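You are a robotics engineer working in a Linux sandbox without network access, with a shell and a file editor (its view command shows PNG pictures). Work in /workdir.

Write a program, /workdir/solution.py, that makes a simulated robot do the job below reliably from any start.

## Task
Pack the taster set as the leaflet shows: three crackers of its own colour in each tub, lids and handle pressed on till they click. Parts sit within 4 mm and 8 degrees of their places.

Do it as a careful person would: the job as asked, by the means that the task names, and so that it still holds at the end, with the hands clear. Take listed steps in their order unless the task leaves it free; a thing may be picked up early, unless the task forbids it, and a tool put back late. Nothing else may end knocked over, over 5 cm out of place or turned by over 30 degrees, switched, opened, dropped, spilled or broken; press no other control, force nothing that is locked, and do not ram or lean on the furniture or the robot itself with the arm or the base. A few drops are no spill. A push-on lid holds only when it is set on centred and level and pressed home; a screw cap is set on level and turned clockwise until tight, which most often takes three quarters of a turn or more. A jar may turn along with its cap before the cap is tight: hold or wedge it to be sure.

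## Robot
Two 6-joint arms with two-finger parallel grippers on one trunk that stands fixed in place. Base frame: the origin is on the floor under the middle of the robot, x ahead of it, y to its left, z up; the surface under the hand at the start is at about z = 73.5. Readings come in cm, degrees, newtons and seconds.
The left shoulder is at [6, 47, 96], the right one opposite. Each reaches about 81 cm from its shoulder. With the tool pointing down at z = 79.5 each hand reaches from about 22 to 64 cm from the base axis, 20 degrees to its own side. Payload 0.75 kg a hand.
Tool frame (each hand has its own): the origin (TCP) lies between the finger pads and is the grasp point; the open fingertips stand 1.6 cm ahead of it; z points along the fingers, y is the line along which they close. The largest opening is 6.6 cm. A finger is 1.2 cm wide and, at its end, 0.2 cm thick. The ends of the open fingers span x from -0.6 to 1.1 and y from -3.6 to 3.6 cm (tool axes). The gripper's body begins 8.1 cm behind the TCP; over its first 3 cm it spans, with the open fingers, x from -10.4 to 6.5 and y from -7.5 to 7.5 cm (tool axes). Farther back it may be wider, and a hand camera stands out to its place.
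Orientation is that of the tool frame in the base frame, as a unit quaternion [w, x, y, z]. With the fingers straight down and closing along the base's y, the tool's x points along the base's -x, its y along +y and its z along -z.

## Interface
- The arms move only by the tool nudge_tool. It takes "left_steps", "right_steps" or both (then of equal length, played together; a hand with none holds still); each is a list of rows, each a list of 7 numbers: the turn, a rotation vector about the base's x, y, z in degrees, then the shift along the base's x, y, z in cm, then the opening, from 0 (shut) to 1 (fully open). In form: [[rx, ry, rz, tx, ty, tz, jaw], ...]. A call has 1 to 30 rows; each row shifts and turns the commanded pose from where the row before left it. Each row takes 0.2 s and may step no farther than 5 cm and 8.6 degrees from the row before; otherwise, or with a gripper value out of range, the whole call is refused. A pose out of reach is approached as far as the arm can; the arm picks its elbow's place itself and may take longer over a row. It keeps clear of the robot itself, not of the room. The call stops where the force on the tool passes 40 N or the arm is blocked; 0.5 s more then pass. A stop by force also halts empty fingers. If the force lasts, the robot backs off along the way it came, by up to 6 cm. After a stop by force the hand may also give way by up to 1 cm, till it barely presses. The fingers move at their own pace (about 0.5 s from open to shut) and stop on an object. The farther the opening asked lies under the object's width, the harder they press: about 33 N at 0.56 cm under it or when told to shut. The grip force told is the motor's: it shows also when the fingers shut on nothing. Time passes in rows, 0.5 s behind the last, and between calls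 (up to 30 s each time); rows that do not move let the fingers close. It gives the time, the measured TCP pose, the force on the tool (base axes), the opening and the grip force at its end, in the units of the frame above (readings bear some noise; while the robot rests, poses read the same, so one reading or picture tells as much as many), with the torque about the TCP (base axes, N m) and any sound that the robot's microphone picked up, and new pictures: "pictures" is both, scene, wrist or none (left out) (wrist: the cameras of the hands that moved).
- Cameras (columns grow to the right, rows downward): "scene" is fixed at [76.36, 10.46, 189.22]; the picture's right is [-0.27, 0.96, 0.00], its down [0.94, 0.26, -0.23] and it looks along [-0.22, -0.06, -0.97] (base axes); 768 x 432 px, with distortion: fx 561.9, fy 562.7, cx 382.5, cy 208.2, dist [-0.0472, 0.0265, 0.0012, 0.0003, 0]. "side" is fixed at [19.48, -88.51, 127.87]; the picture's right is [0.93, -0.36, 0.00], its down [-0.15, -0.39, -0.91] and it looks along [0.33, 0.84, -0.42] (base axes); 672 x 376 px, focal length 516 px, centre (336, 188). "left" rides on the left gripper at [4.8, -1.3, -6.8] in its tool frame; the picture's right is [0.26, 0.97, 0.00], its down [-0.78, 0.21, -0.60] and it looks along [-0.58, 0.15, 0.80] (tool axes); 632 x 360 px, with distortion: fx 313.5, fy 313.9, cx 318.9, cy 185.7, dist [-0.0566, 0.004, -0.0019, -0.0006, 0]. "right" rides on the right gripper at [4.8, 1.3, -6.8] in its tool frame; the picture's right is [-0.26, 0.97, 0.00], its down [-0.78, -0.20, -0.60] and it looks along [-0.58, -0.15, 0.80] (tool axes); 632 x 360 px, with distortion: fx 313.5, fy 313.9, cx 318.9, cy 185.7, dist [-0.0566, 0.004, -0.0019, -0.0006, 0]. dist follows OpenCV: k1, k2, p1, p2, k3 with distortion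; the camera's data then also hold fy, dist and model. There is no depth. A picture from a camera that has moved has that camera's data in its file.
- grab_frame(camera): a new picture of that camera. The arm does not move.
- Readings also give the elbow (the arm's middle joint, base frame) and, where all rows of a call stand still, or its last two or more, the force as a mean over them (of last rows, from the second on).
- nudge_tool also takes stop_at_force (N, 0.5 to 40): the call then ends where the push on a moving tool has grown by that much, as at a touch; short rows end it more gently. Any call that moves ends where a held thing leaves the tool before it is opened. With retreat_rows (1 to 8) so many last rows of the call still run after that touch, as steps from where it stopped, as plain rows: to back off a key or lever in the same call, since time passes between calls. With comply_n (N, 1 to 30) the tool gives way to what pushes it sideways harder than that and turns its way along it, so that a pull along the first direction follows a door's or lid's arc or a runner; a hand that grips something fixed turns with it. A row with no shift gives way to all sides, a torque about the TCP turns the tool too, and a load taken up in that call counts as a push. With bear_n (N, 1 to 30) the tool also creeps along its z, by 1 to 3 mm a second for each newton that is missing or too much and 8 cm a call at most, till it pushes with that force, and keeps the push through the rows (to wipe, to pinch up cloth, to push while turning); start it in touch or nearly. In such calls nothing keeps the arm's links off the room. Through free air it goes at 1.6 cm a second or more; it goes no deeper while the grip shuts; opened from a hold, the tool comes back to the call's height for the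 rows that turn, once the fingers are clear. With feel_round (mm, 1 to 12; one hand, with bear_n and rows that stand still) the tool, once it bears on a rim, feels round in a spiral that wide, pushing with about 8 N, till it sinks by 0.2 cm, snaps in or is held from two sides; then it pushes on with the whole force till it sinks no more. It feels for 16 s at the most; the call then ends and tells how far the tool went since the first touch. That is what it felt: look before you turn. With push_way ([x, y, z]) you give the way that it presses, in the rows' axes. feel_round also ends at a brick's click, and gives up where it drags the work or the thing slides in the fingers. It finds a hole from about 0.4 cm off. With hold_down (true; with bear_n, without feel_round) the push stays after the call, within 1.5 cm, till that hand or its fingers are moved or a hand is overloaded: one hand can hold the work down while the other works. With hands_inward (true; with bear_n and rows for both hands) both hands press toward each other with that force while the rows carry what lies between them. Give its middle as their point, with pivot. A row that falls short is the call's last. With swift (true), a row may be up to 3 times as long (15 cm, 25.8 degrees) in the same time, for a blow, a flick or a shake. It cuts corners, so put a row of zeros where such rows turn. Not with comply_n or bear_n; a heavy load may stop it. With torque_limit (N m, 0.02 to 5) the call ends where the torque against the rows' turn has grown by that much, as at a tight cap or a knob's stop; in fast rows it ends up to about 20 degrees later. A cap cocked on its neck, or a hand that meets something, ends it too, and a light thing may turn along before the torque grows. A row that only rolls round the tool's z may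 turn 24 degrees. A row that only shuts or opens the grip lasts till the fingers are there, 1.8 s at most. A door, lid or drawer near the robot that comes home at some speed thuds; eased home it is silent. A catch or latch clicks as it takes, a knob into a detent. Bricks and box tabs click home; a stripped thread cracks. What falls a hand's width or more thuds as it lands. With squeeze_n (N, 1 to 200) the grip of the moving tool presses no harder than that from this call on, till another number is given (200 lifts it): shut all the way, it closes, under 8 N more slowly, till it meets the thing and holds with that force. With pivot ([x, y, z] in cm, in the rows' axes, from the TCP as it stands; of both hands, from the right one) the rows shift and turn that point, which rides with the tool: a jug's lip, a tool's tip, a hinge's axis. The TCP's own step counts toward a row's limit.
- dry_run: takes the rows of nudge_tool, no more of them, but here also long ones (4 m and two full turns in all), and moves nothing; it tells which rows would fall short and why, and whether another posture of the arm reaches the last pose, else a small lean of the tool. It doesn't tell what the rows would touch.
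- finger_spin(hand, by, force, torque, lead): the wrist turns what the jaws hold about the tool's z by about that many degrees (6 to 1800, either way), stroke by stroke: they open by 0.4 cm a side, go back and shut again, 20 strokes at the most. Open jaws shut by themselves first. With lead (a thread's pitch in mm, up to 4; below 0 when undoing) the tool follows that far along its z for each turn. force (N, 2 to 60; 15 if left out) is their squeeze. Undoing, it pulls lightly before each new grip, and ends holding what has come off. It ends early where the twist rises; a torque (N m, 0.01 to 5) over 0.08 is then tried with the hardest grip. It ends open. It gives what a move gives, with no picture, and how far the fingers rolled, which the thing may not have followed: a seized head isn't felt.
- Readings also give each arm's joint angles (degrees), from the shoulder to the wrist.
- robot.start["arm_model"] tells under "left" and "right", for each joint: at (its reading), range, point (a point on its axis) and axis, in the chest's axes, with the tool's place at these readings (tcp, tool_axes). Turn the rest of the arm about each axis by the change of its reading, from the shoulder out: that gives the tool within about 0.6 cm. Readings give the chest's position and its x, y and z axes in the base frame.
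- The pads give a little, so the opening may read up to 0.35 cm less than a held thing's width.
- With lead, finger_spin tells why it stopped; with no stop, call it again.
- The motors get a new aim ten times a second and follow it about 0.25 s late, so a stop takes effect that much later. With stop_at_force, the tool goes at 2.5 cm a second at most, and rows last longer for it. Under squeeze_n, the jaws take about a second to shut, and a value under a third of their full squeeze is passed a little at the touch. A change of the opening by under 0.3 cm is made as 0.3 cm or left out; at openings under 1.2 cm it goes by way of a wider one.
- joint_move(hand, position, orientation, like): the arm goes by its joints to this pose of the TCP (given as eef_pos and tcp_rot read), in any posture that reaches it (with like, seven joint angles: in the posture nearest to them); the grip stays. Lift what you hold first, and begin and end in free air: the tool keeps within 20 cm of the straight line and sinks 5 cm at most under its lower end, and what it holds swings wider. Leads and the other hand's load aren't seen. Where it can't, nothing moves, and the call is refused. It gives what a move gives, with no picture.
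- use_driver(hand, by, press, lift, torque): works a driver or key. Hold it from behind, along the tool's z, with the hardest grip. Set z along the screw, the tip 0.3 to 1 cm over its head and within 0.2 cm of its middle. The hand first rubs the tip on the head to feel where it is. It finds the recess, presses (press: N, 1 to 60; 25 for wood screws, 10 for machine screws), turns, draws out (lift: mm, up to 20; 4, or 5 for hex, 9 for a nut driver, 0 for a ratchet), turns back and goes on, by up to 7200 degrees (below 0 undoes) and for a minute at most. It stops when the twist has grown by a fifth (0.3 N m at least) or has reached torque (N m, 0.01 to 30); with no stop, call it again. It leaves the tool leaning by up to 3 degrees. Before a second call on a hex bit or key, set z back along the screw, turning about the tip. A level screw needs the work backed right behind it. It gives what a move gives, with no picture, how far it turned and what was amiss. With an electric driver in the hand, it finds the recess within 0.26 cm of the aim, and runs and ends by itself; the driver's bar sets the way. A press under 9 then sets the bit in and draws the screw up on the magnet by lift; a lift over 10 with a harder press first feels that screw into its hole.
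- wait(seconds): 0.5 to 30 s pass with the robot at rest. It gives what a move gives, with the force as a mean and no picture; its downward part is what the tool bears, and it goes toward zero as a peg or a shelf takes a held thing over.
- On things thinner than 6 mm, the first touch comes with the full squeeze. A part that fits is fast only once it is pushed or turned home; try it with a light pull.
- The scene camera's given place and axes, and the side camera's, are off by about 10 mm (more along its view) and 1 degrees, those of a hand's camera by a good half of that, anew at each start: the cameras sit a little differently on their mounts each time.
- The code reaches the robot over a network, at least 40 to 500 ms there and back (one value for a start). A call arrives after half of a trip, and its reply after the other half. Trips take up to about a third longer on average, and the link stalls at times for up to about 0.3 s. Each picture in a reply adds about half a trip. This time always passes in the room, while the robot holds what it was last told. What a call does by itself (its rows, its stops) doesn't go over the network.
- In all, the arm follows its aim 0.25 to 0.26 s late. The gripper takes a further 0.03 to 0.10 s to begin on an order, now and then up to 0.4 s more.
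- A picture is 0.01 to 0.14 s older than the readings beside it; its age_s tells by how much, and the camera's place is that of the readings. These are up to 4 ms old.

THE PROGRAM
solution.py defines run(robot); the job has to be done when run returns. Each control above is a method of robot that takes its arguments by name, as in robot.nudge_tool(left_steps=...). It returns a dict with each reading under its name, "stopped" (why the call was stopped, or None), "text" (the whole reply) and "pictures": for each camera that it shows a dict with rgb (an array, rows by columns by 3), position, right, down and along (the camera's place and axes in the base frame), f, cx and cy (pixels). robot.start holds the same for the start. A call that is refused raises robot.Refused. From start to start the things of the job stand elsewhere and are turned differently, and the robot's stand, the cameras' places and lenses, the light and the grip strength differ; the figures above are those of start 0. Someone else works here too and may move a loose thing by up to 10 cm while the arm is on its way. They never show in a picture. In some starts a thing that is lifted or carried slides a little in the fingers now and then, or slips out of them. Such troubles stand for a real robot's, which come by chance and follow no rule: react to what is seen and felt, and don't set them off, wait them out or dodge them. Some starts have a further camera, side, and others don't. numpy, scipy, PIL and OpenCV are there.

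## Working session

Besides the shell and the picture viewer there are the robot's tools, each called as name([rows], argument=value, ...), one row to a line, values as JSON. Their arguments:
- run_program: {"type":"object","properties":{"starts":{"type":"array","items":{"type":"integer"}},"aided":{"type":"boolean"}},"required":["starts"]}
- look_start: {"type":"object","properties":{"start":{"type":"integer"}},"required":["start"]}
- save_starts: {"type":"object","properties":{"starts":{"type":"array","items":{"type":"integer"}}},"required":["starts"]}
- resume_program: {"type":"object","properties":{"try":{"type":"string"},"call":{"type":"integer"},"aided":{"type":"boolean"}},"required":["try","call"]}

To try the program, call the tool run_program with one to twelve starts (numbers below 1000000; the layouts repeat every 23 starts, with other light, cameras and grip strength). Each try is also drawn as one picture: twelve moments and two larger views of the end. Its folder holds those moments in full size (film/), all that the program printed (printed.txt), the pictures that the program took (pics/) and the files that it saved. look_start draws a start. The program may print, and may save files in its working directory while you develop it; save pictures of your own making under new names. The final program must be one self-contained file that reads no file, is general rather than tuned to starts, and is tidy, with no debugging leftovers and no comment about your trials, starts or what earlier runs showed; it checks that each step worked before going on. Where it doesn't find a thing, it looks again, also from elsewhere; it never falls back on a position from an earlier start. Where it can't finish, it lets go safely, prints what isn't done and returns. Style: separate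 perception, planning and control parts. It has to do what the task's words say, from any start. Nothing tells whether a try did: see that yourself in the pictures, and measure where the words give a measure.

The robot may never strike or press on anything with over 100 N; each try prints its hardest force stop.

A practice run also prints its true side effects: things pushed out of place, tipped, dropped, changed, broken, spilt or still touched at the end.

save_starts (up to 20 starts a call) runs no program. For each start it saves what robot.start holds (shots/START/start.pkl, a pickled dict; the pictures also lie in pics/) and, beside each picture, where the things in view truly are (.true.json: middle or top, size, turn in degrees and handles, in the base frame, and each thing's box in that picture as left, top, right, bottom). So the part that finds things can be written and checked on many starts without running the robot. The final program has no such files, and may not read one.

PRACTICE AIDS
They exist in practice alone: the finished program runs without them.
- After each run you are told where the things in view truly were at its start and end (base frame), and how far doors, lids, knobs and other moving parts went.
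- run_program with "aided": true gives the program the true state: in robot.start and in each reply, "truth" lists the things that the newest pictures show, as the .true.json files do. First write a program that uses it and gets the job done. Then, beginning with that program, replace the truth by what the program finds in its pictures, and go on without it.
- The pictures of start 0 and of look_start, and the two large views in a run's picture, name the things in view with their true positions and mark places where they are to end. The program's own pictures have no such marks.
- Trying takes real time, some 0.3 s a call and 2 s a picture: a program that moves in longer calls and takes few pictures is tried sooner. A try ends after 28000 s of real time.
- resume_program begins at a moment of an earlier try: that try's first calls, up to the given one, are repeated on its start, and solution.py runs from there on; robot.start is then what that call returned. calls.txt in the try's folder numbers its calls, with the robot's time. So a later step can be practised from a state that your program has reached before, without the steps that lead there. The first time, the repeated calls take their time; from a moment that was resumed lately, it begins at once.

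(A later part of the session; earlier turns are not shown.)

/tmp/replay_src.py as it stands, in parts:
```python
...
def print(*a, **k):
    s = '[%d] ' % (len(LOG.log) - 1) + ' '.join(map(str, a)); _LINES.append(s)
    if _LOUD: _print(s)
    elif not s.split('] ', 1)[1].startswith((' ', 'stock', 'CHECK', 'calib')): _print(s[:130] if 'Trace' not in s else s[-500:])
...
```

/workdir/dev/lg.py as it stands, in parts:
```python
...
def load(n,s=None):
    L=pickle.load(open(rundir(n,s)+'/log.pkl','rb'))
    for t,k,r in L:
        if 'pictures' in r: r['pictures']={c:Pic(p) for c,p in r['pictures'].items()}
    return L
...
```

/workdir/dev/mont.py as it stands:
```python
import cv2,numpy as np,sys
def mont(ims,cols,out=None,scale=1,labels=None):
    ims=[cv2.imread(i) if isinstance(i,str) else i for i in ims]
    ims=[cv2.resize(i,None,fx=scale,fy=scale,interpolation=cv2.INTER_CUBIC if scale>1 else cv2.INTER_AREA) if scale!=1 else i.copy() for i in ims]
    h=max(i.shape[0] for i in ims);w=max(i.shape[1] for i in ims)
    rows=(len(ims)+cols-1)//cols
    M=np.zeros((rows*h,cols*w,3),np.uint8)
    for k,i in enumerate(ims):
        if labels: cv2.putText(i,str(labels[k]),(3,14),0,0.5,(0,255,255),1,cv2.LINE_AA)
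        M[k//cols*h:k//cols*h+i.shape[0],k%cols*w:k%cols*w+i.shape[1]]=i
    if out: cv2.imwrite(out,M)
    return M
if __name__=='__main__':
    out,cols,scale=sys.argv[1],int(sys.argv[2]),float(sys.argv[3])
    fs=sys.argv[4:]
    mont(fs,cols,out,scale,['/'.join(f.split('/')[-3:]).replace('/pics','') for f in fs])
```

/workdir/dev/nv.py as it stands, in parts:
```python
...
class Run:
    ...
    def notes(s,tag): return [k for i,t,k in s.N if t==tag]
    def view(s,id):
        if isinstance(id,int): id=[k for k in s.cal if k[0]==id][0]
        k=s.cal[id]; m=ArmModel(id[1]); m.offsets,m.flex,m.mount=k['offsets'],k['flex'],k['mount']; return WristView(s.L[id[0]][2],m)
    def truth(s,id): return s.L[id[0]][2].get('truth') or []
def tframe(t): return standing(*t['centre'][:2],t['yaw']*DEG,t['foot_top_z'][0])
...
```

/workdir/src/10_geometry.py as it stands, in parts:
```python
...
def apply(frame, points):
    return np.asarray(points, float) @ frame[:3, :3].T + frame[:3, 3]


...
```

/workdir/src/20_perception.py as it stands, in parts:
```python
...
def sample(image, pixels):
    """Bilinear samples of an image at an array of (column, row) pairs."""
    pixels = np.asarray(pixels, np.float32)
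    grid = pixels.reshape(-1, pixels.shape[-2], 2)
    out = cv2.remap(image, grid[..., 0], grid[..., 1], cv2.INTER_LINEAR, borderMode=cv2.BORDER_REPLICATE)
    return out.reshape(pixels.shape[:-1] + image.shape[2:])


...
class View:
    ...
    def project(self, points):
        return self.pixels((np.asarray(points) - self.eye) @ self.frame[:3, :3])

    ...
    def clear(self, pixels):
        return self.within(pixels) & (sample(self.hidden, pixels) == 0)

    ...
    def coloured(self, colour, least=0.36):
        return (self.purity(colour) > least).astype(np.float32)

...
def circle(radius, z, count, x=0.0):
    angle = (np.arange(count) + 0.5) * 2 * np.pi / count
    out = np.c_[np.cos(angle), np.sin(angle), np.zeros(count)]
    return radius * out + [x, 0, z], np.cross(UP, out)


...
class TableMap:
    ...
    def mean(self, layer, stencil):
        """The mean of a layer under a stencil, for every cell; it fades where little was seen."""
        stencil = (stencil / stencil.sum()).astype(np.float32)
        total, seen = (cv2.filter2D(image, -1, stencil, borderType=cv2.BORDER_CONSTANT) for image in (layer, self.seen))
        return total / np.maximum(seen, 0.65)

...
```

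```bash
cd /workdir/dev && grep -n "cracker\|IN \[" ../runs/034_start520073/dbg.txt | sed -n 1,80p | cut -c1-330
```

```text
13:[24] stock green tub ([47.3, -40.8], 0.4); orange tub ([69.1, -22.9], 0.7); red tub ([51.8, -14.0], 0.4); green cracker ([49.5, 44.0], 0.3); orange cracker ([53.3, 33.1], 0.5); red cracker ([56.5, 40.3], 0.4); green cracker ([58.4, 34.4], 0.4); orange cracker ([61.9, 41.7], 0.5); red cracker ([60.2, 46.8], 0.5); green cracker
44:[61]   IN [('rtu', [-0.1, -0.1, 4.3], 0)]
56:[80]   IN [('otu', [-0.1, 0.0, 4.3], 0)]
68:[98]   IN [('gtu', [0.0, 0.1, 4.3], 0)]
69:[98] CHECKPOINT green cracker
71:[100]   find green cracker [ 0.14 -0.13 -0.01] (36 0.90) Terr [ 0.43 -0.01 -0.01] tilt 0
72:[102]   find green cracker [ 0.01 -0.   -0.  ] (33 0.82) Terr [ 0.45 -0.01 -0.01] tilt 0
77:[110]   let go green cracker [28.69 -4.27 81.03] F [1.0, -2.4, 4.0] w 2.85
79:[114]   IN [('gtu', [0.0, 0.1, 4.3], 0), ('gcr', [0.1, -0.2, 1.9], 0)]
80:[114] CHECKPOINT orange cracker
82:[115]   find orange cracker [-2.3   5.12  0.  ] (33 0.82) Terr [-1.76  5.2   0.  ] tilt 0
84:[116]   find orange cracker [12.43 -2.15  0.  ] (37 0.93) Terr [ 1.97 -5.55  0.  ] tilt 0
86:[117]   find orange cracker [-0.08  0.1   0.  ] (35 0.88) Terr [ 1.88 -5.45  0.01] tilt 0
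87:[119]   find orange cracker [-0.   -0.02 -0.  ] (27 0.68) Terr [ 1.88 -5.47  0.01] tilt 0
92:[129]   let go orange cracker [28.78  2.92 80.9 ] F [1.4, -1.3, 3.6] w 2.82
94:[133]   IN [('otu', [-0.1, 0.0, 4.3], 0)]
95:[133] CHECKPOINT red cracker
97:[134]   find red cracker [ 0.01 -0.12  0.  ] (37 0.93) Terr [ 0.44 -0.04  0.  ] tilt 0
98:[136]   find red cracker [ 0.01 -0.02 -0.  ] (33 0.82) Terr [ 0.45 -0.07  0.  ] tilt 0
103:[145]   let go red cracker [28.92 10.15 80.91] F [0.2, -0.8, 3.7] w 2.72
105:[149]   IN [('rtu', [-0.0, -0.1, 4.3], 0), ('rcr', [0.5, 0.0, 1.9], 0)]
106:[149] CHECKPOINT green cracker
108:[150]   find green cracker [ 0.   -0.08 -0.  ] (35 0.88) Terr [ 0.43 -0.04 -0.  ] tilt 0
109:[152]   find green cracker [ 0.01 -0.01  0.01] (34 0.85) Terr [ 0.44 -0.05  0.  ] tilt 0
114:[161]   let go green cracker [28.63 -4.25 80.86] F [0.3, 0.0, 3.6] w 2.82
116:[165]   IN [('gtu', [0.0, 0.1, 4.3], 0), ('gcr', [0.3, -0.3, 1.9], 0), ('gcr', [-0.6, 0.3, 3.6], 170)]
117:[165] CHECKPOINT orange cracker
119:[166]   find orange cracker [ 0.03 -0.14  0.01] (32 0.80) Terr [ 0.47 -0.02  0.02] tilt 0
120:[168]   find orange cracker [ 0.01 -0.06  0.  ] (26 0.65) Terr [ 0.48 -0.07  0.02] tilt 0
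125:[179]   let go orange cracker [28.6   3.03 80.92] F [0.7, -3.2, 4.2] w 2.72
127:[183]   IN [('otu', [0.0, -0.1, 4.3], 0), ('ocr', [0.9, 0.1, 2.5], 70)]
128:[183] CHECKPOINT red cracker
130:[184]   find red cracker [-0.14 -0.14  0.01] (37 0.93) Terr [0.38 0.05 0.01] tilt 0
131:[186]   find red cracker [0.01 0.01 0.  ] (33 0.82) Terr [0.39 0.05 0.01] tilt 0
133:[191] DROP red cracker [57.77 38.48 77.97]
134:[193] Packing the red cracker: the red cracker has slipped out of the fingers.
145:[211] stock red cracker ([57.8, 38.4], 0.3); green cracker ([58.5, 52.4], 0.5); orange cracker ([53.1, 32.9], 0.4); red cracker ([47.9, 48.8], 0.3); green lid ([59.4, -26.5], 0.2); orange lid ([63.9, -7.0], 0.4); red lid ([32.9, -27.3], 0.3) stand (array([60.4, 12. ]), 88)
146:[211]   IN [('rtu', [-0.0, -0.1, 4.3], 0), ('rcr', [0.5, 0.0, 1.9], 0)]
147:[211] CHECKPOINT green cracker
149:[213]   find green cracker [-0.03 -0.05 -0.  ] (37 0.93) Terr [ 0.49  0.11 -0.01] tilt 0
150:[215]   find green cracker [0.04 0.04 0.  ] (33 0.82) Terr [ 0.53  0.15 -0.01] tilt 0
155:[224]   let go green cracker [28.49 -4.07 81.  ] F [1.2, -2.3, 4.1] w 2.72
157:[228]   IN [('gtu', [0.0, 0.1, 4.3], 0), ('gcr', [0.3, -0.2, 1.9], 0), ('gcr', [-0.5, 0.3, 3.6], 180), ('gcr', [0.6, 0.1, 5.2], 17)]
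158:[228] CHECKPOINT orange cracker
160:[229]   find orange cracker [-2.03  5.15  0.  ] (34 0.85) Terr [-1.66  5.19  0.  ] tilt 0
162:[230]   find orange cracker [ 0.02 -0.06 -0.  ] (34 0.85) Terr [-1.64  5.14  0.  ] tilt 0
163:[232]   find orange cracker [ 2.54 12.94  0.  ] (25 0.81) Terr [0.61 0.38 0.  ] tilt 0
165:[233]   find orange cracker [-0.18 -0.33  0.01] (32 0.80) Terr [0.42 0.04 0.02] tilt 0
166:[235]   find orange cracker [ 1.58 -5.42 -0.01] (22 1.00) Terr [ 2.   -5.38  0.  ] tilt 0
168:[236]   find orange cracker [-1.7   5.6   0.01] (26 0.70) Terr [0.3  0.22 0.01] tilt 0
170:[237]   find orange cracker [ 0.14 -0.17  0.  ] (31 0.78) Terr [0.44 0.05 0.01] tilt 0
171:[239]   find orange cracker [ 0.01 -0.03  0.  ] (29 0.72) Terr [0.45 0.03 0.02] tilt 0
176:[248]   let go orange cracker [28.91  3.23 80.93] F [1.1, -2.3, 4.4] w 2.91
178:[252]   IN [('otu', [0.0, -0.1, 4.3], 0), ('ocr', [-0.6, -0.1, 4.6], 175), ('ocr', [0.9, 0.1, 2.5], 71)]
179:[252] CHECKPOINT red cracker
181:[253]   find red cracker [ 0.1  -0.08  0.01] (36 0.90) Terr [ 0.32 -0.    0.01] tilt 0
182:[255]   find red cracker [ 0.03 -0.01  0.  ] (33 0.82) Terr [ 0.35 -0.01  0.01] tilt 0
184:[259] DROP red cracker [47.54 38.49 77.87]
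185:[261] Packing the red cracker: the red cracker has slipped out of the fingers.
196:[279] stock red cracker ([57.8, 38.4], 0.4); red cracker ([49.0, 38.9], 1.0); green lid ([59.4, -26.5], 0.3); orange lid ([64.0, -7.0], 0.5); red lid ([32.8, -27.3], 0.2) stand (array([60.8, 12. ]), 88)
197:[279]   IN [('rtu', [-0.0, -0.1, 4.3], 0), ('rcr', [0.5, 0.0, 1.9], 0)]
198:[279] CHECKPOINT red cracker
200:[281]   find red cracker [0.05 0.04 0.01] (36 0.90) Terr [0.44 0.06 0.01] tilt 0
201:[283]   find red cracker [0. 0. 0.] (29 0.72) Terr [0.45 0.06 0.01] tilt 0
206:[295]   let go red cracker [28.69 10.24 80.97] F [1.8, -1.1, 4.3] w 2.88
208:[299]   IN [('rtu', [-0.0, -0.1, 4.3], 0), ('rcr', [0.5, 0.0, 1.9], 0), ('rcr', [-0.5, 0.1, 3.6], 10)]
209:[299] CHECKPOINT red cracker
211:[300]   find red cracker None (15 0.38) Terr [0.99 0.18 0.8 ] tilt 51
212:[300] Packing the red cracker: the red cracker is not where it was.
223:[318] stock red cracker ([49.0, 38.9], 1.0); green lid ([59.4, -26.5], 0.2); orange lid ([64.0, -7.0], 0.5); red lid ([32.9, -27.3], 0.3) stand (array([60.8, 12. ]), 88)
224:[318]   IN [('rtu', [-0.0, -0.1, 4.3], 0), ('rcr', [0.5, 0.0, 1.9], 0), ('rcr', [-0.5, 0.1, 3.6], 10)]
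225:[318] CHECKPOINT red cracker
227:[320]   find red cracker None (17 0.42) Terr [0.96 0.19 0.8 ] tilt 51
228:[320] Packing the red cracker: the red cracker is not where it was.
239:[338] stock red cracker ([49.0, 38.9], 1.0); green lid ([59.4, -26.5], 0.3); orange lid ([63.9, -7.0], 0.4); red lid ([32.8, -27.3], 0.3) stand (array([60.8, 12. ]), 84)
240:[338]   IN [('rtu', [-0.0, -0.1, 4.3], 0), ('rcr', [0.5, 0.0, 1.9], 0), ('rcr', [-0.5, 0.1, 3.6], 10)]
241:[338] CHECKPOINT red cracker
243:[340]   find red cracker None (17 0.42) Terr [1.   0.22 0.8 ] tilt 51
244:[340] Packing the red cracker: the red cracker is not where it was.
255:[358] stock red cracker ([48.5, 39.9], 1.3); green lid ([59.4, -26.5], 0.2); orange lid ([64.0, -7.0], 0.5); red lid ([32.8, -27.3], 0.3) stand (array([60.4, 12. ]), 88)
```

View /workdir/runs/034_start520073/film.png

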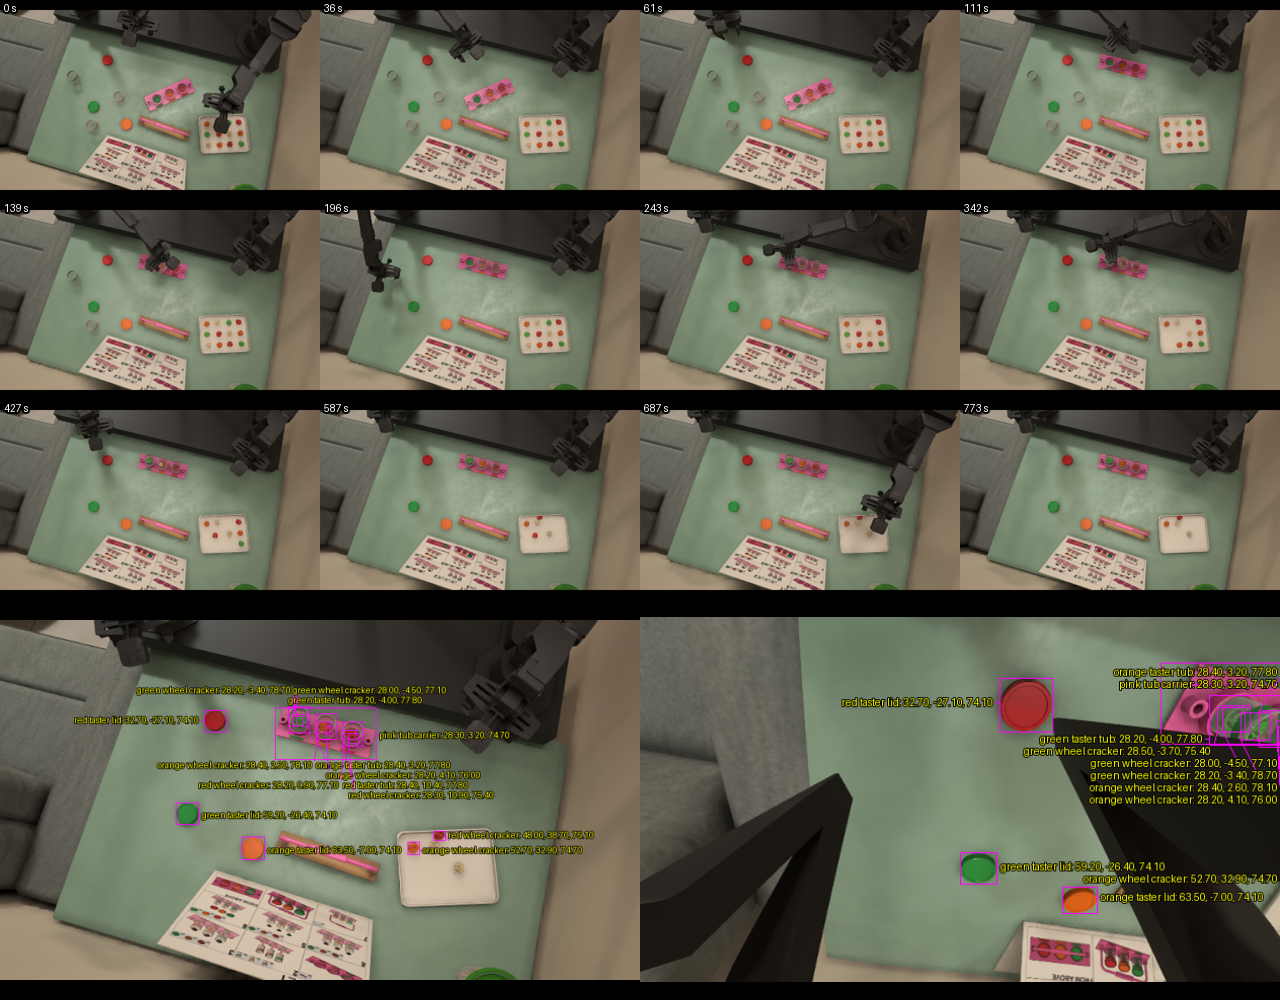

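```bash
cd /workdir/dev && cat > t41.py <<'E'
from nv import *
R=Run('34_520073')
ims=[]
for i in (115,116,119,229):
    v=R.view(i); a=np.clip(v.rgb[...,::-1],0,255).astype(np.uint8); m=(v.coloured('orange')*255).astype(np.uint8)
    ims.append(np.hstack([a,np.dstack([m]*3)]))
cv2.imwrite('../v/a.png',np.vstack(ims))
E
python t41.py
```

```text
(no output)
```

View /workdir/v/a.png

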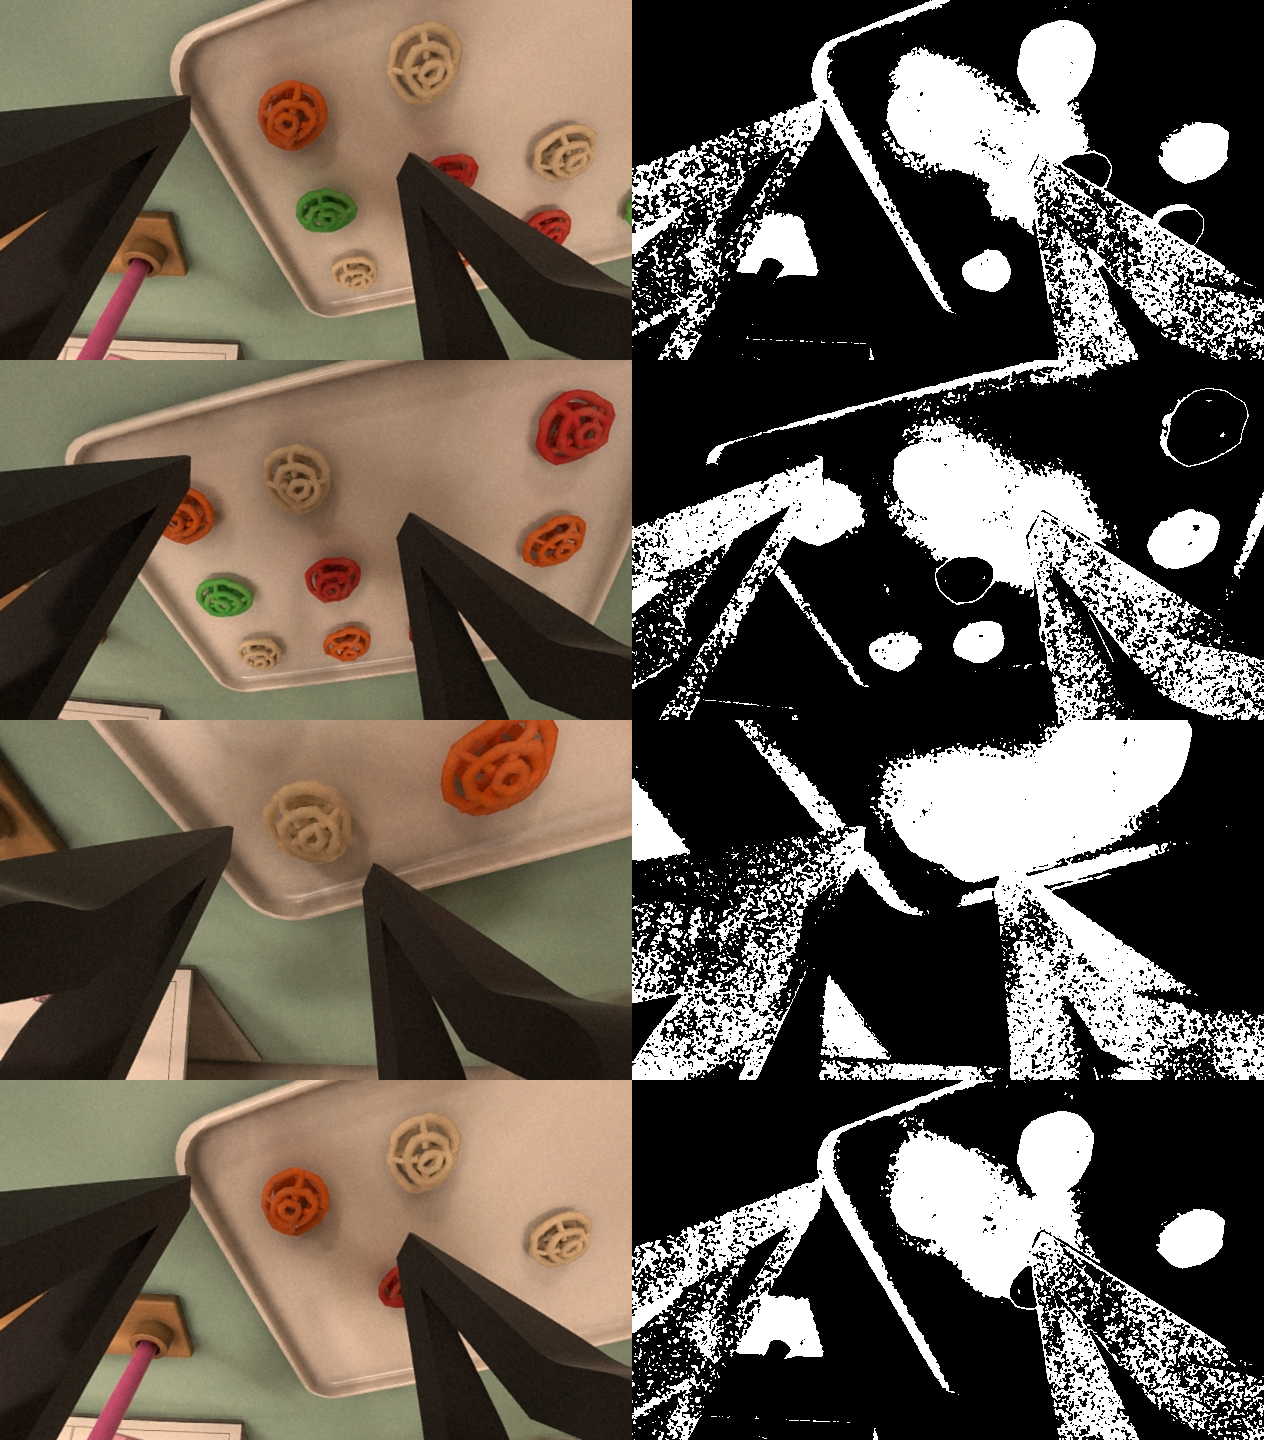

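```bash
cd /workdir && ls shots | wc -l; ls shots | tr '\n' ' ' | cut -c1-600; ls runs | wc -l; du -sh runs shots; df -h /workdir | tail -1; cat dev/lg.py; ls shots/$(ls shots | head -1) shots/$(ls shots | head -1)/pics
```

```text
23
0 1 10 11 12 13 14 15 16 17 18 19 2 20 21 22 3 4 5 6 7 8 9 
92
5.7G	runs
102M	shots
/dev/vda        252G  7.3G   74G   9% /
import pickle,glob,cv2,numpy as np,sys
sys.path.insert(0,'/workdir/dev')
from mont import mont
np.set_printoptions(precision=2,suppress=True,linewidth=220)
def rundir(n,s=None): return sorted(glob.glob('/workdir/runs/%03d_start%s'%(int(n),'*' if s is None else s)))[0]
class Pic(dict):
    def __getitem__(s,k):
        v=dict.__getitem__(s,k)
        return cv2.imdecode(v,1) if k=='rgb' and v.ndim<3 else v
def load(n,s=None):
    L=pickle.load(open(rundir(n,s)+'/log.pkl','rb'))
    for t,k,r in L:
        if 'pictures' in r: r['pictures']={c:Pic(p) for c,p in r['pictures'].items()}
    return L
def lib():
    g={}
    for f in sorted(glob.glob('/workdir/src/*.py')): exec(compile(open(f).read(),f,'exec'),g)
    return g
if __name__=='__main__':
    L=load(*sys.argv[1].split('_')); out,cols,scale=sys.argv[2],int(sys.argv[3]),float(sys.argv[4]); ims=[];lab=[]
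    for a in sys.argv[5:]:
        r=a.split(':')[0].split('-')
        for i in range(int(r[0]),min(int(r[-1])+1,len(L))):
          for c,p in L[i][2].get('pictures',{}).items():
            if ':' in a and a.split(':')[1]!=c: continue
            ims.append(p['rgb'][...,::-1].copy()); lab.append(f'{i} {c}')
    mont(ims,cols,out,scale,lab); print(lab)
shots/0:
pics
start.pkl

shots/0/pics:
000_left.json
000_left.png
000_left.true.json
000_right.json
000_right.png
000_right.true.json
000_scene.json
000_scene.png
000_scene.true.json
000_side.json
000_side.png
000_side.true.json
```

save_starts(starts=[600000,600001,600002,600003,600004,600005,600006,600007,600008,600009,600010,600011,600012,600013,600014,600015,600016,600017,600018,600019])

```text
shots/600000: start.pkl, pics/000_scene.true.json, pics/000_right.true.json, pics/000_left.true.json, pics/000_side.true.json
shots/600001: start.pkl, pics/000_scene.true.json, pics/000_right.true.json, pics/000_left.true.json, pics/000_side.true.json
shots/600002: start.pkl, pics/000_scene.true.json, pics/000_right.true.json, pics/000_left.true.json, pics/000_side.true.json
shots/600003: start.pkl, pics/000_scene.true.json, pics/000_right.true.json, pics/000_left.true.json, pics/000_side.true.json
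shots/600004: start.pkl, pics/000_scene.true.json, pics/000_right.true.json, pics/000_left.true.json, pics/000_side.true.json
shots/600005: start.pkl, pics/000_scene.true.json, pics/000_right.true.json, pics/000_left.true.json, pics/000_side.true.json
shots/600006: start.pkl, pics/000_scene.true.json, pics/000_right.true.json, pics/000_left.true.json, pics/000_side.true.json
shots/600007: start.pkl, pics/000_scene.true.json, pics/000_right.true.json, pics/000_left.true.json, pics/000_side.true.json
shots/600008: start.pkl, pics/000_scene.true.json, pics/000_right.true.json, pics/000_left.true.json, pics/000_side.true.json
shots/600009: start.pkl, pics/000_scene.true.json, pics/000_right.true.json, pics/000_left.true.json, pics/000_side.true.json
shots/600010: start.pkl, pics/000_scene.true.json, pics/000_right.true.json, pics/000_left.true.json, pics/000_side.true.json
shots/600011: start.pkl, pics/000_scene.true.json, pics/000_right.true.json, pics/000_left.true.json, pics/000_side.true.json
shots/600012: start.pkl, pics/000_scene.true.json, pics/000_right.true.json, pics/000_left.true.json, pics/000_side.true.json
shots/600013: start.pkl, pics/000_scene.true.json, pics/000_right.true.json, pics/000_left.true.json, pics/000_side.true.json
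shots/600014: start.pkl, pics/000_scene.true.json, pics/000_right.true.json, pics/000_left.true.json, pics/000_side.true.json
shots/600015: start.pkl, pics/000_scene.true.json, pics/000_right.true.json, pics/000_left.true.json, pics/000_side.true.json
shots/600016: start.pkl, pics/000_scene.true.json, pics/000_right.true.json, pics/000_left.true.json, pics/000_side.true.json
shots/600017: start.pkl, pics/000_scene.true.json, pics/000_right.true.json, pics/000_left.true.json, pics/000_side.true.json
shots/600018: start.pkl, pics/000_scene.true.json, pics/000_right.true.json, pics/000_left.true.json, pics/000_side.true.json
shots/600019: start.pkl, pics/000_scene.true.json, pics/000_right.true.json, pics/000_left.true.json, pics/000_side.true.json
```

```bash
cd /workdir/dev && cat > c1.py <<'E'
from nv import *
import glob,colorsys
out={}
for d in sorted(glob.glob('/workdir/runs/*')):
    run=d.split('/')[-1].replace('start','')
    if int(run[:3])<17: continue
    try: R=Run(run)
    except Exception as e: continue
    if R.L[1][0]=='skipped' or not R.notes('stock'): continue
    ids=R.notes('stock')[0]['ids']; o={}
    for id in ids:
        v=R.view(id); T=R.truth(id); side=id[1]
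        m=(v.coloured('table',.05)>0)&(v.saturation<.45)&(v.hidden==0)
        o.setdefault((side,'table'),[]).append(np.median(v.rgb[m],0))
        for t in T:
            n=t['name'].split(); c=np.array(t['centre'])
            if np.linalg.norm(c-v.eye)>48: continue
            if n[-1]=='cracker': P=np.vstack([circle(r,.4,12)[0] for r in(.3,.6,.9)])+c
            elif n[-1]=='lid': P=np.vstack([circle(r,.5,12)[0] for r in(.5,1,1.5)])+c
            elif n[-1]=='carrier': P=apply(tframe(t),[(x,y,.7) for x in(-10.5,-3.6,3.6,10.5,-12.4,12.4) for y in(-3.3,3.3)])
            else: continue
            px=v.project(P); ok=v.clear(px)
            if ok.mean()>.9: o.setdefault((side,n[0]+' '+n[-1]),[]).append(np.median(sample(v.rgb,px[ok]),0))
    out[run]={k:np.array(x) for k,x in o.items()}
pickle.dump(out,open('/tmp/col.pkl','wb')); print(len(out))
E
time python c1.py; cat > c2.py <<'E'
import pickle,numpy as np,colorsys
np.set_printoptions(precision=2,suppress=True,linewidth=200)
D=pickle.load(open('/tmp/col.pkl','rb'))
def hs(c):
    h,s,v=colorsys.rgb_to_hsv(*(c/255)); h*=360
    return (h-360 if h>240 else h),s,v
rows=sorted([(np.median(o[s,'table'],0),r,s) for r,o in D.items() for s in('left','right')],key=lambda x:x[0][0]/x[0][2])
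ref=np.median([t/t[1] for t,_,_ in rows],0); print(ref)
for t,r,s in rows[:5]+rows[-8:]: print(r,s,t,t/t[1],np.array(hs(t)))
L=np.log([t/t[1]/ref for t,_,_ in rows]); print('log std',L.std(0),np.corrcoef(L[:,0],L[:,2])[0,1])
for key in sorted({k[1] for o in D.values() for k in o}):
    raw=[];bal=[]
    for r,o in D.items():
        for s in('left','right'):
            if (s,key) in o:
                t=np.median(o[s,'table'],0); c=np.median(o[s,key],0); raw.append(hs(c)); bal.append(hs(c*ref/(t/t[1])))
    for nm,a in(('raw',raw),('bal',bal)):
        p=np.percentile(a,[0,3,50,97,100],axis=0); print(key.ljust(15),nm,len(a),'hue',p[:,0].round(0),'sat',p[:,1],'val',p[[0,2,4],2])
E
python c2.py
```

```text
67
[0.85 1.   0.88]
033_460037 right [129. 175. 174.] [0.74 1.   0.99] [178.7    0.26   0.69]
031_64646 left [112. 144. 136.] [0.78 1.   0.94] [165.     0.22   0.56]
031_64646 right [131. 163. 155.] [0.8  1.   0.95] [165.     0.2    0.64]
031_97979 right [128. 159. 149.] [0.81 1.   0.94] [160.65   0.19   0.62]
033_490055 left [105. 131. 122.] [0.8  1.   0.93] [159.23   0.2    0.51]
022_7 right [121. 136. 113.] [0.89 1.   0.83] [99.13  0.17  0.53]
024_16 left [149. 164. 139.] [0.91 1.   0.85] [96.    0.15  0.64]
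022_6 right [118. 134. 110.] [0.88 1.   0.82] [100.     0.18   0.53]
022_7 left [125. 137. 114.] [0.91 1.   0.83] [91.3   0.17  0.54]
025_12 right [126. 142. 114.] [0.89 1.   0.8 ] [94.29  0.2   0.56]
024_12 right [130. 144. 116.] [0.9  1.   0.81] [90.    0.19  0.56]
034_550091 left [152. 163. 129.] [0.93 1.   0.79] [79.41  0.21  0.64]
034_520073 left [133. 138. 109.] [0.96 1.   0.79] [70.34  0.21  0.54]
log std [0.03 0.   0.04] -0.7244025209971248
green cracker   raw 104 hue [ 93.  98. 110. 118. 121.] sat [0.29 0.31 0.52 0.59 0.59] val [0.4  0.55 0.71]
green cracker   bal 104 hue [ 99. 100. 110. 113. 113.] sat [0.31 0.33 0.52 0.56 0.57] val [0.4  0.55 0.71]
green lid       raw 80 hue [123. 124. 130. 134. 139.] sat [0.61 0.63 0.67 0.71 0.71] val [0.43 0.57 0.76]
green lid       bal 80 hue [127. 128. 130. 131. 132.] sat [0.62 0.63 0.67 0.7  0.72] val [0.43 0.57 0.76]
orange cracker  raw 114 hue [15. 17. 21. 23. 26.] sat [0.31 0.51 0.75 0.81 0.82] val [0.49 0.69 0.93]
orange cracker  bal 114 hue [17. 18. 21. 23. 23.] sat [0.33 0.52 0.75 0.79 0.81] val [0.53 0.7  0.9 ]
orange lid      raw 98 hue [19. 23. 25. 31. 33.] sat [0.49 0.55 0.89 0.93 0.95] val [0.55 0.87 1.  ]
orange lid      bal 98 hue [19. 23. 25. 31. 31.] sat [0.52 0.54 0.89 0.93 0.95] val [0.55 0.87 1.04]
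pink carrier    raw 134 hue [-67. -38. -28. -20.  -5.] sat [0.25 0.39 0.54 0.58 0.6 ] val [0.49 0.81 1.  ]
pink carrier    bal 134 hue [-36. -33. -28. -25. -15.] sat [0.22 0.4  0.54 0.58 0.58] val [0.47 0.8  0.99]
red cracker     raw 90 hue [ 2.  3.  5. 10. 16.] sat [0.33 0.41 0.69 0.75 0.77] val [0.44 0.61 0.76]
red cracker     bal 90 hue [ 3.  4.  5. 10. 14.] sat [0.28 0.41 0.7  0.74 0.75] val [0.45 0.61 0.76]
red lid         raw 82 hue [-4. -2. -0.  1. 15.] sat [0.55 0.74 0.78 0.81 0.81] val [0.5  0.77 0.99]
red lid         bal 82 hue [-1. -1. -0.  1. 15.] sat [0.57 0.75 0.77 0.8  0.81] val [0.5  0.76 0.96]
table           raw 134 hue [ 70.  94. 128. 161. 179.] sat [0.12 0.13 0.16 0.21 0.26] val [0.4  0.61 0.8 ]
table           bal 134 hue [130. 130. 130. 130. 130.] sat [0.15 0.15 0.15 0.15 0.15] val [0.4  0.61 0.8 ]
real	0m18.908s
user	0m17.638s
sys	0m1.634s
```

```bash
cd /workdir/dev && cat > c3.py <<'E'
from nv import *
import glob
REF=np.array([.85,1,.88])
def gains(rgb):
    s=cv2.blur(rgb,(5,5))[::3,::3].reshape(-1,3); g=2*s[:,1]/(s[:,0]+s[:,2]+1); t=s[(g>1.09)&(g<1.25)&(s[:,1]>70)]
    return (REF/np.median(t/t[:,1:2],0) if len(t) else np.ones(3)),len(t)/len(s)
G0=np.array([(49.2,43.9),(58.0,34.4),(58.1,52.3)]); W0=np.array([(50.5,38.2),(63.0,36.1)])
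res={}; sp=[]; sh=[]
for d in sorted(glob.glob('/workdir/runs/*')):
    run=d.split('/')[-1].replace('start','')
    if int(run[:3])<26: continue
    try: R=Run(run)
    except Exception as e: continue
    if R.L[1][0]=='skipped' or not R.notes('stock'): continue
    T0=R.L[0][2]['truth']; g=np.array([t['centre'][:2] for t in T0 if t['name']=='green wheel cracker'])
    if len(g)<3: continue
    c=lambda a:a[:,0]+1j*a[:,1]; rot=np.sum((c(g)-c(g).mean())*np.conj(c(G0)-c(G0).mean())); rot/=abs(rot); W=(c(W0)-c(G0).mean())*rot+c(g).mean()
    gs={'left':[],'right':[]}; o={}
    for id in R.cal:
        rgb=R.L[id[0]][2]['pictures'][id[1]]['rgb'].astype(np.float32); gn,s=gains(rgb); gs[id[1]].append(np.r_[gn,s])
    for s in gs:
        a=np.array(gs[s]); m=np.median(a,0); sp.append(np.abs(a[a[:,3]>.03]/m-1).max(0)[[0,2]]); sh.append(a[:,3].min())
    for k in R.notes('again'):
        if k['part'][0]!='cracker': continue
        v=R.view(k['id']); gn,s=gains(v.rgb); items=[('white',(w.real,w.imag,74.7)) for w in W]+[(t['name'].split()[0],t['centre']) for t in R.truth(k['id']) if 'cracker' in t['name'] and t['centre'][2]<75]
        for nm,gg in(('raw',1),('bal',gn)):
            h,sa,va=cv2.split(cv2.cvtColor(cv2.GaussianBlur((v.rgb*gg).astype(np.float32),(0,0),.8)/255,cv2.COLOR_RGB2HSV)); h[h>240]-=360
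            for n,cc in items:
                if np.linalg.norm(cc-v.eye)>22: continue
                px=v.project(np.vstack([circle(r,.3,16)[0] for r in(.3,.55,.8)])+cc)
                if v.clear(px).all(): res.setdefault((n,nm),[]).append((np.median(sample(h,px)),np.median(sample(sa,px)),np.percentile(sample(sa,px),20),np.percentile(sample(sa,px),80)))
print('spread of gains in a run',np.percentile(sp,[50,90,100],axis=0).T,'least share',np.percentile(sh,[0,10,50]))
for k in sorted(res):
    p=np.percentile(res[k],[0,1,50,99,100],axis=0); print(k,len(res[k]),'hue',p[:,0].round(0),'sat',p[:,1],'s20',p[:3,2],'s80',p[2:,3])
E
time python c3.py
```

```text
spread of gains in a run [[0.01 0.02 0.03]
 [0.03 0.04 0.06]] least share [0.06 0.08 0.13]
('green', 'bal') 404 hue [102. 104. 110. 113. 114.] sat [0.47 0.52 0.59 0.67 0.68] s20 [0.11 0.15 0.56] s80 [0.65 0.74 0.76]
('green', 'raw') 404 hue [ 95.  96. 109. 117. 121.] sat [0.5  0.52 0.6  0.68 0.68] s20 [0.14 0.2  0.56] s80 [0.65 0.74 0.78]
('orange', 'bal') 508 hue [18. 19. 20. 21. 22.] sat [0.71 0.71 0.83 0.89 0.9 ] s20 [0.23 0.29 0.77] s80 [0.89 0.94 0.96]
('orange', 'raw') 508 hue [17. 18. 20. 21. 22.] sat [0.68 0.72 0.83 0.9  0.92] s20 [0.24 0.33 0.77] s80 [0.89 0.95 0.97]
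('red', 'bal') 528 hue [3. 3. 5. 7. 9.] sat [0.57 0.65 0.77 0.82 0.83] s20 [0.06 0.16 0.72] s80 [0.81 0.88 0.89]
('red', 'raw') 528 hue [ 2.  2.  5.  8. 11.] sat [0.59 0.67 0.77 0.84 0.87] s20 [0.13 0.22 0.72] s80 [0.82 0.89 0.92]
('white', 'bal') 325 hue [32. 33. 37. 41. 43.] sat [0.07 0.1  0.3  0.39 0.4 ] s20 [0.07 0.07 0.27] s80 [0.33 0.45 0.48]
('white', 'raw') 325 hue [26. 26. 38. 49. 53.] sat [0.16 0.2  0.3  0.52 0.53] s20 [0.12 0.13 0.26] s80 [0.34 0.58 0.6 ]
real	0m56.120s
user	0m56.160s
sys	0m0.680s
```

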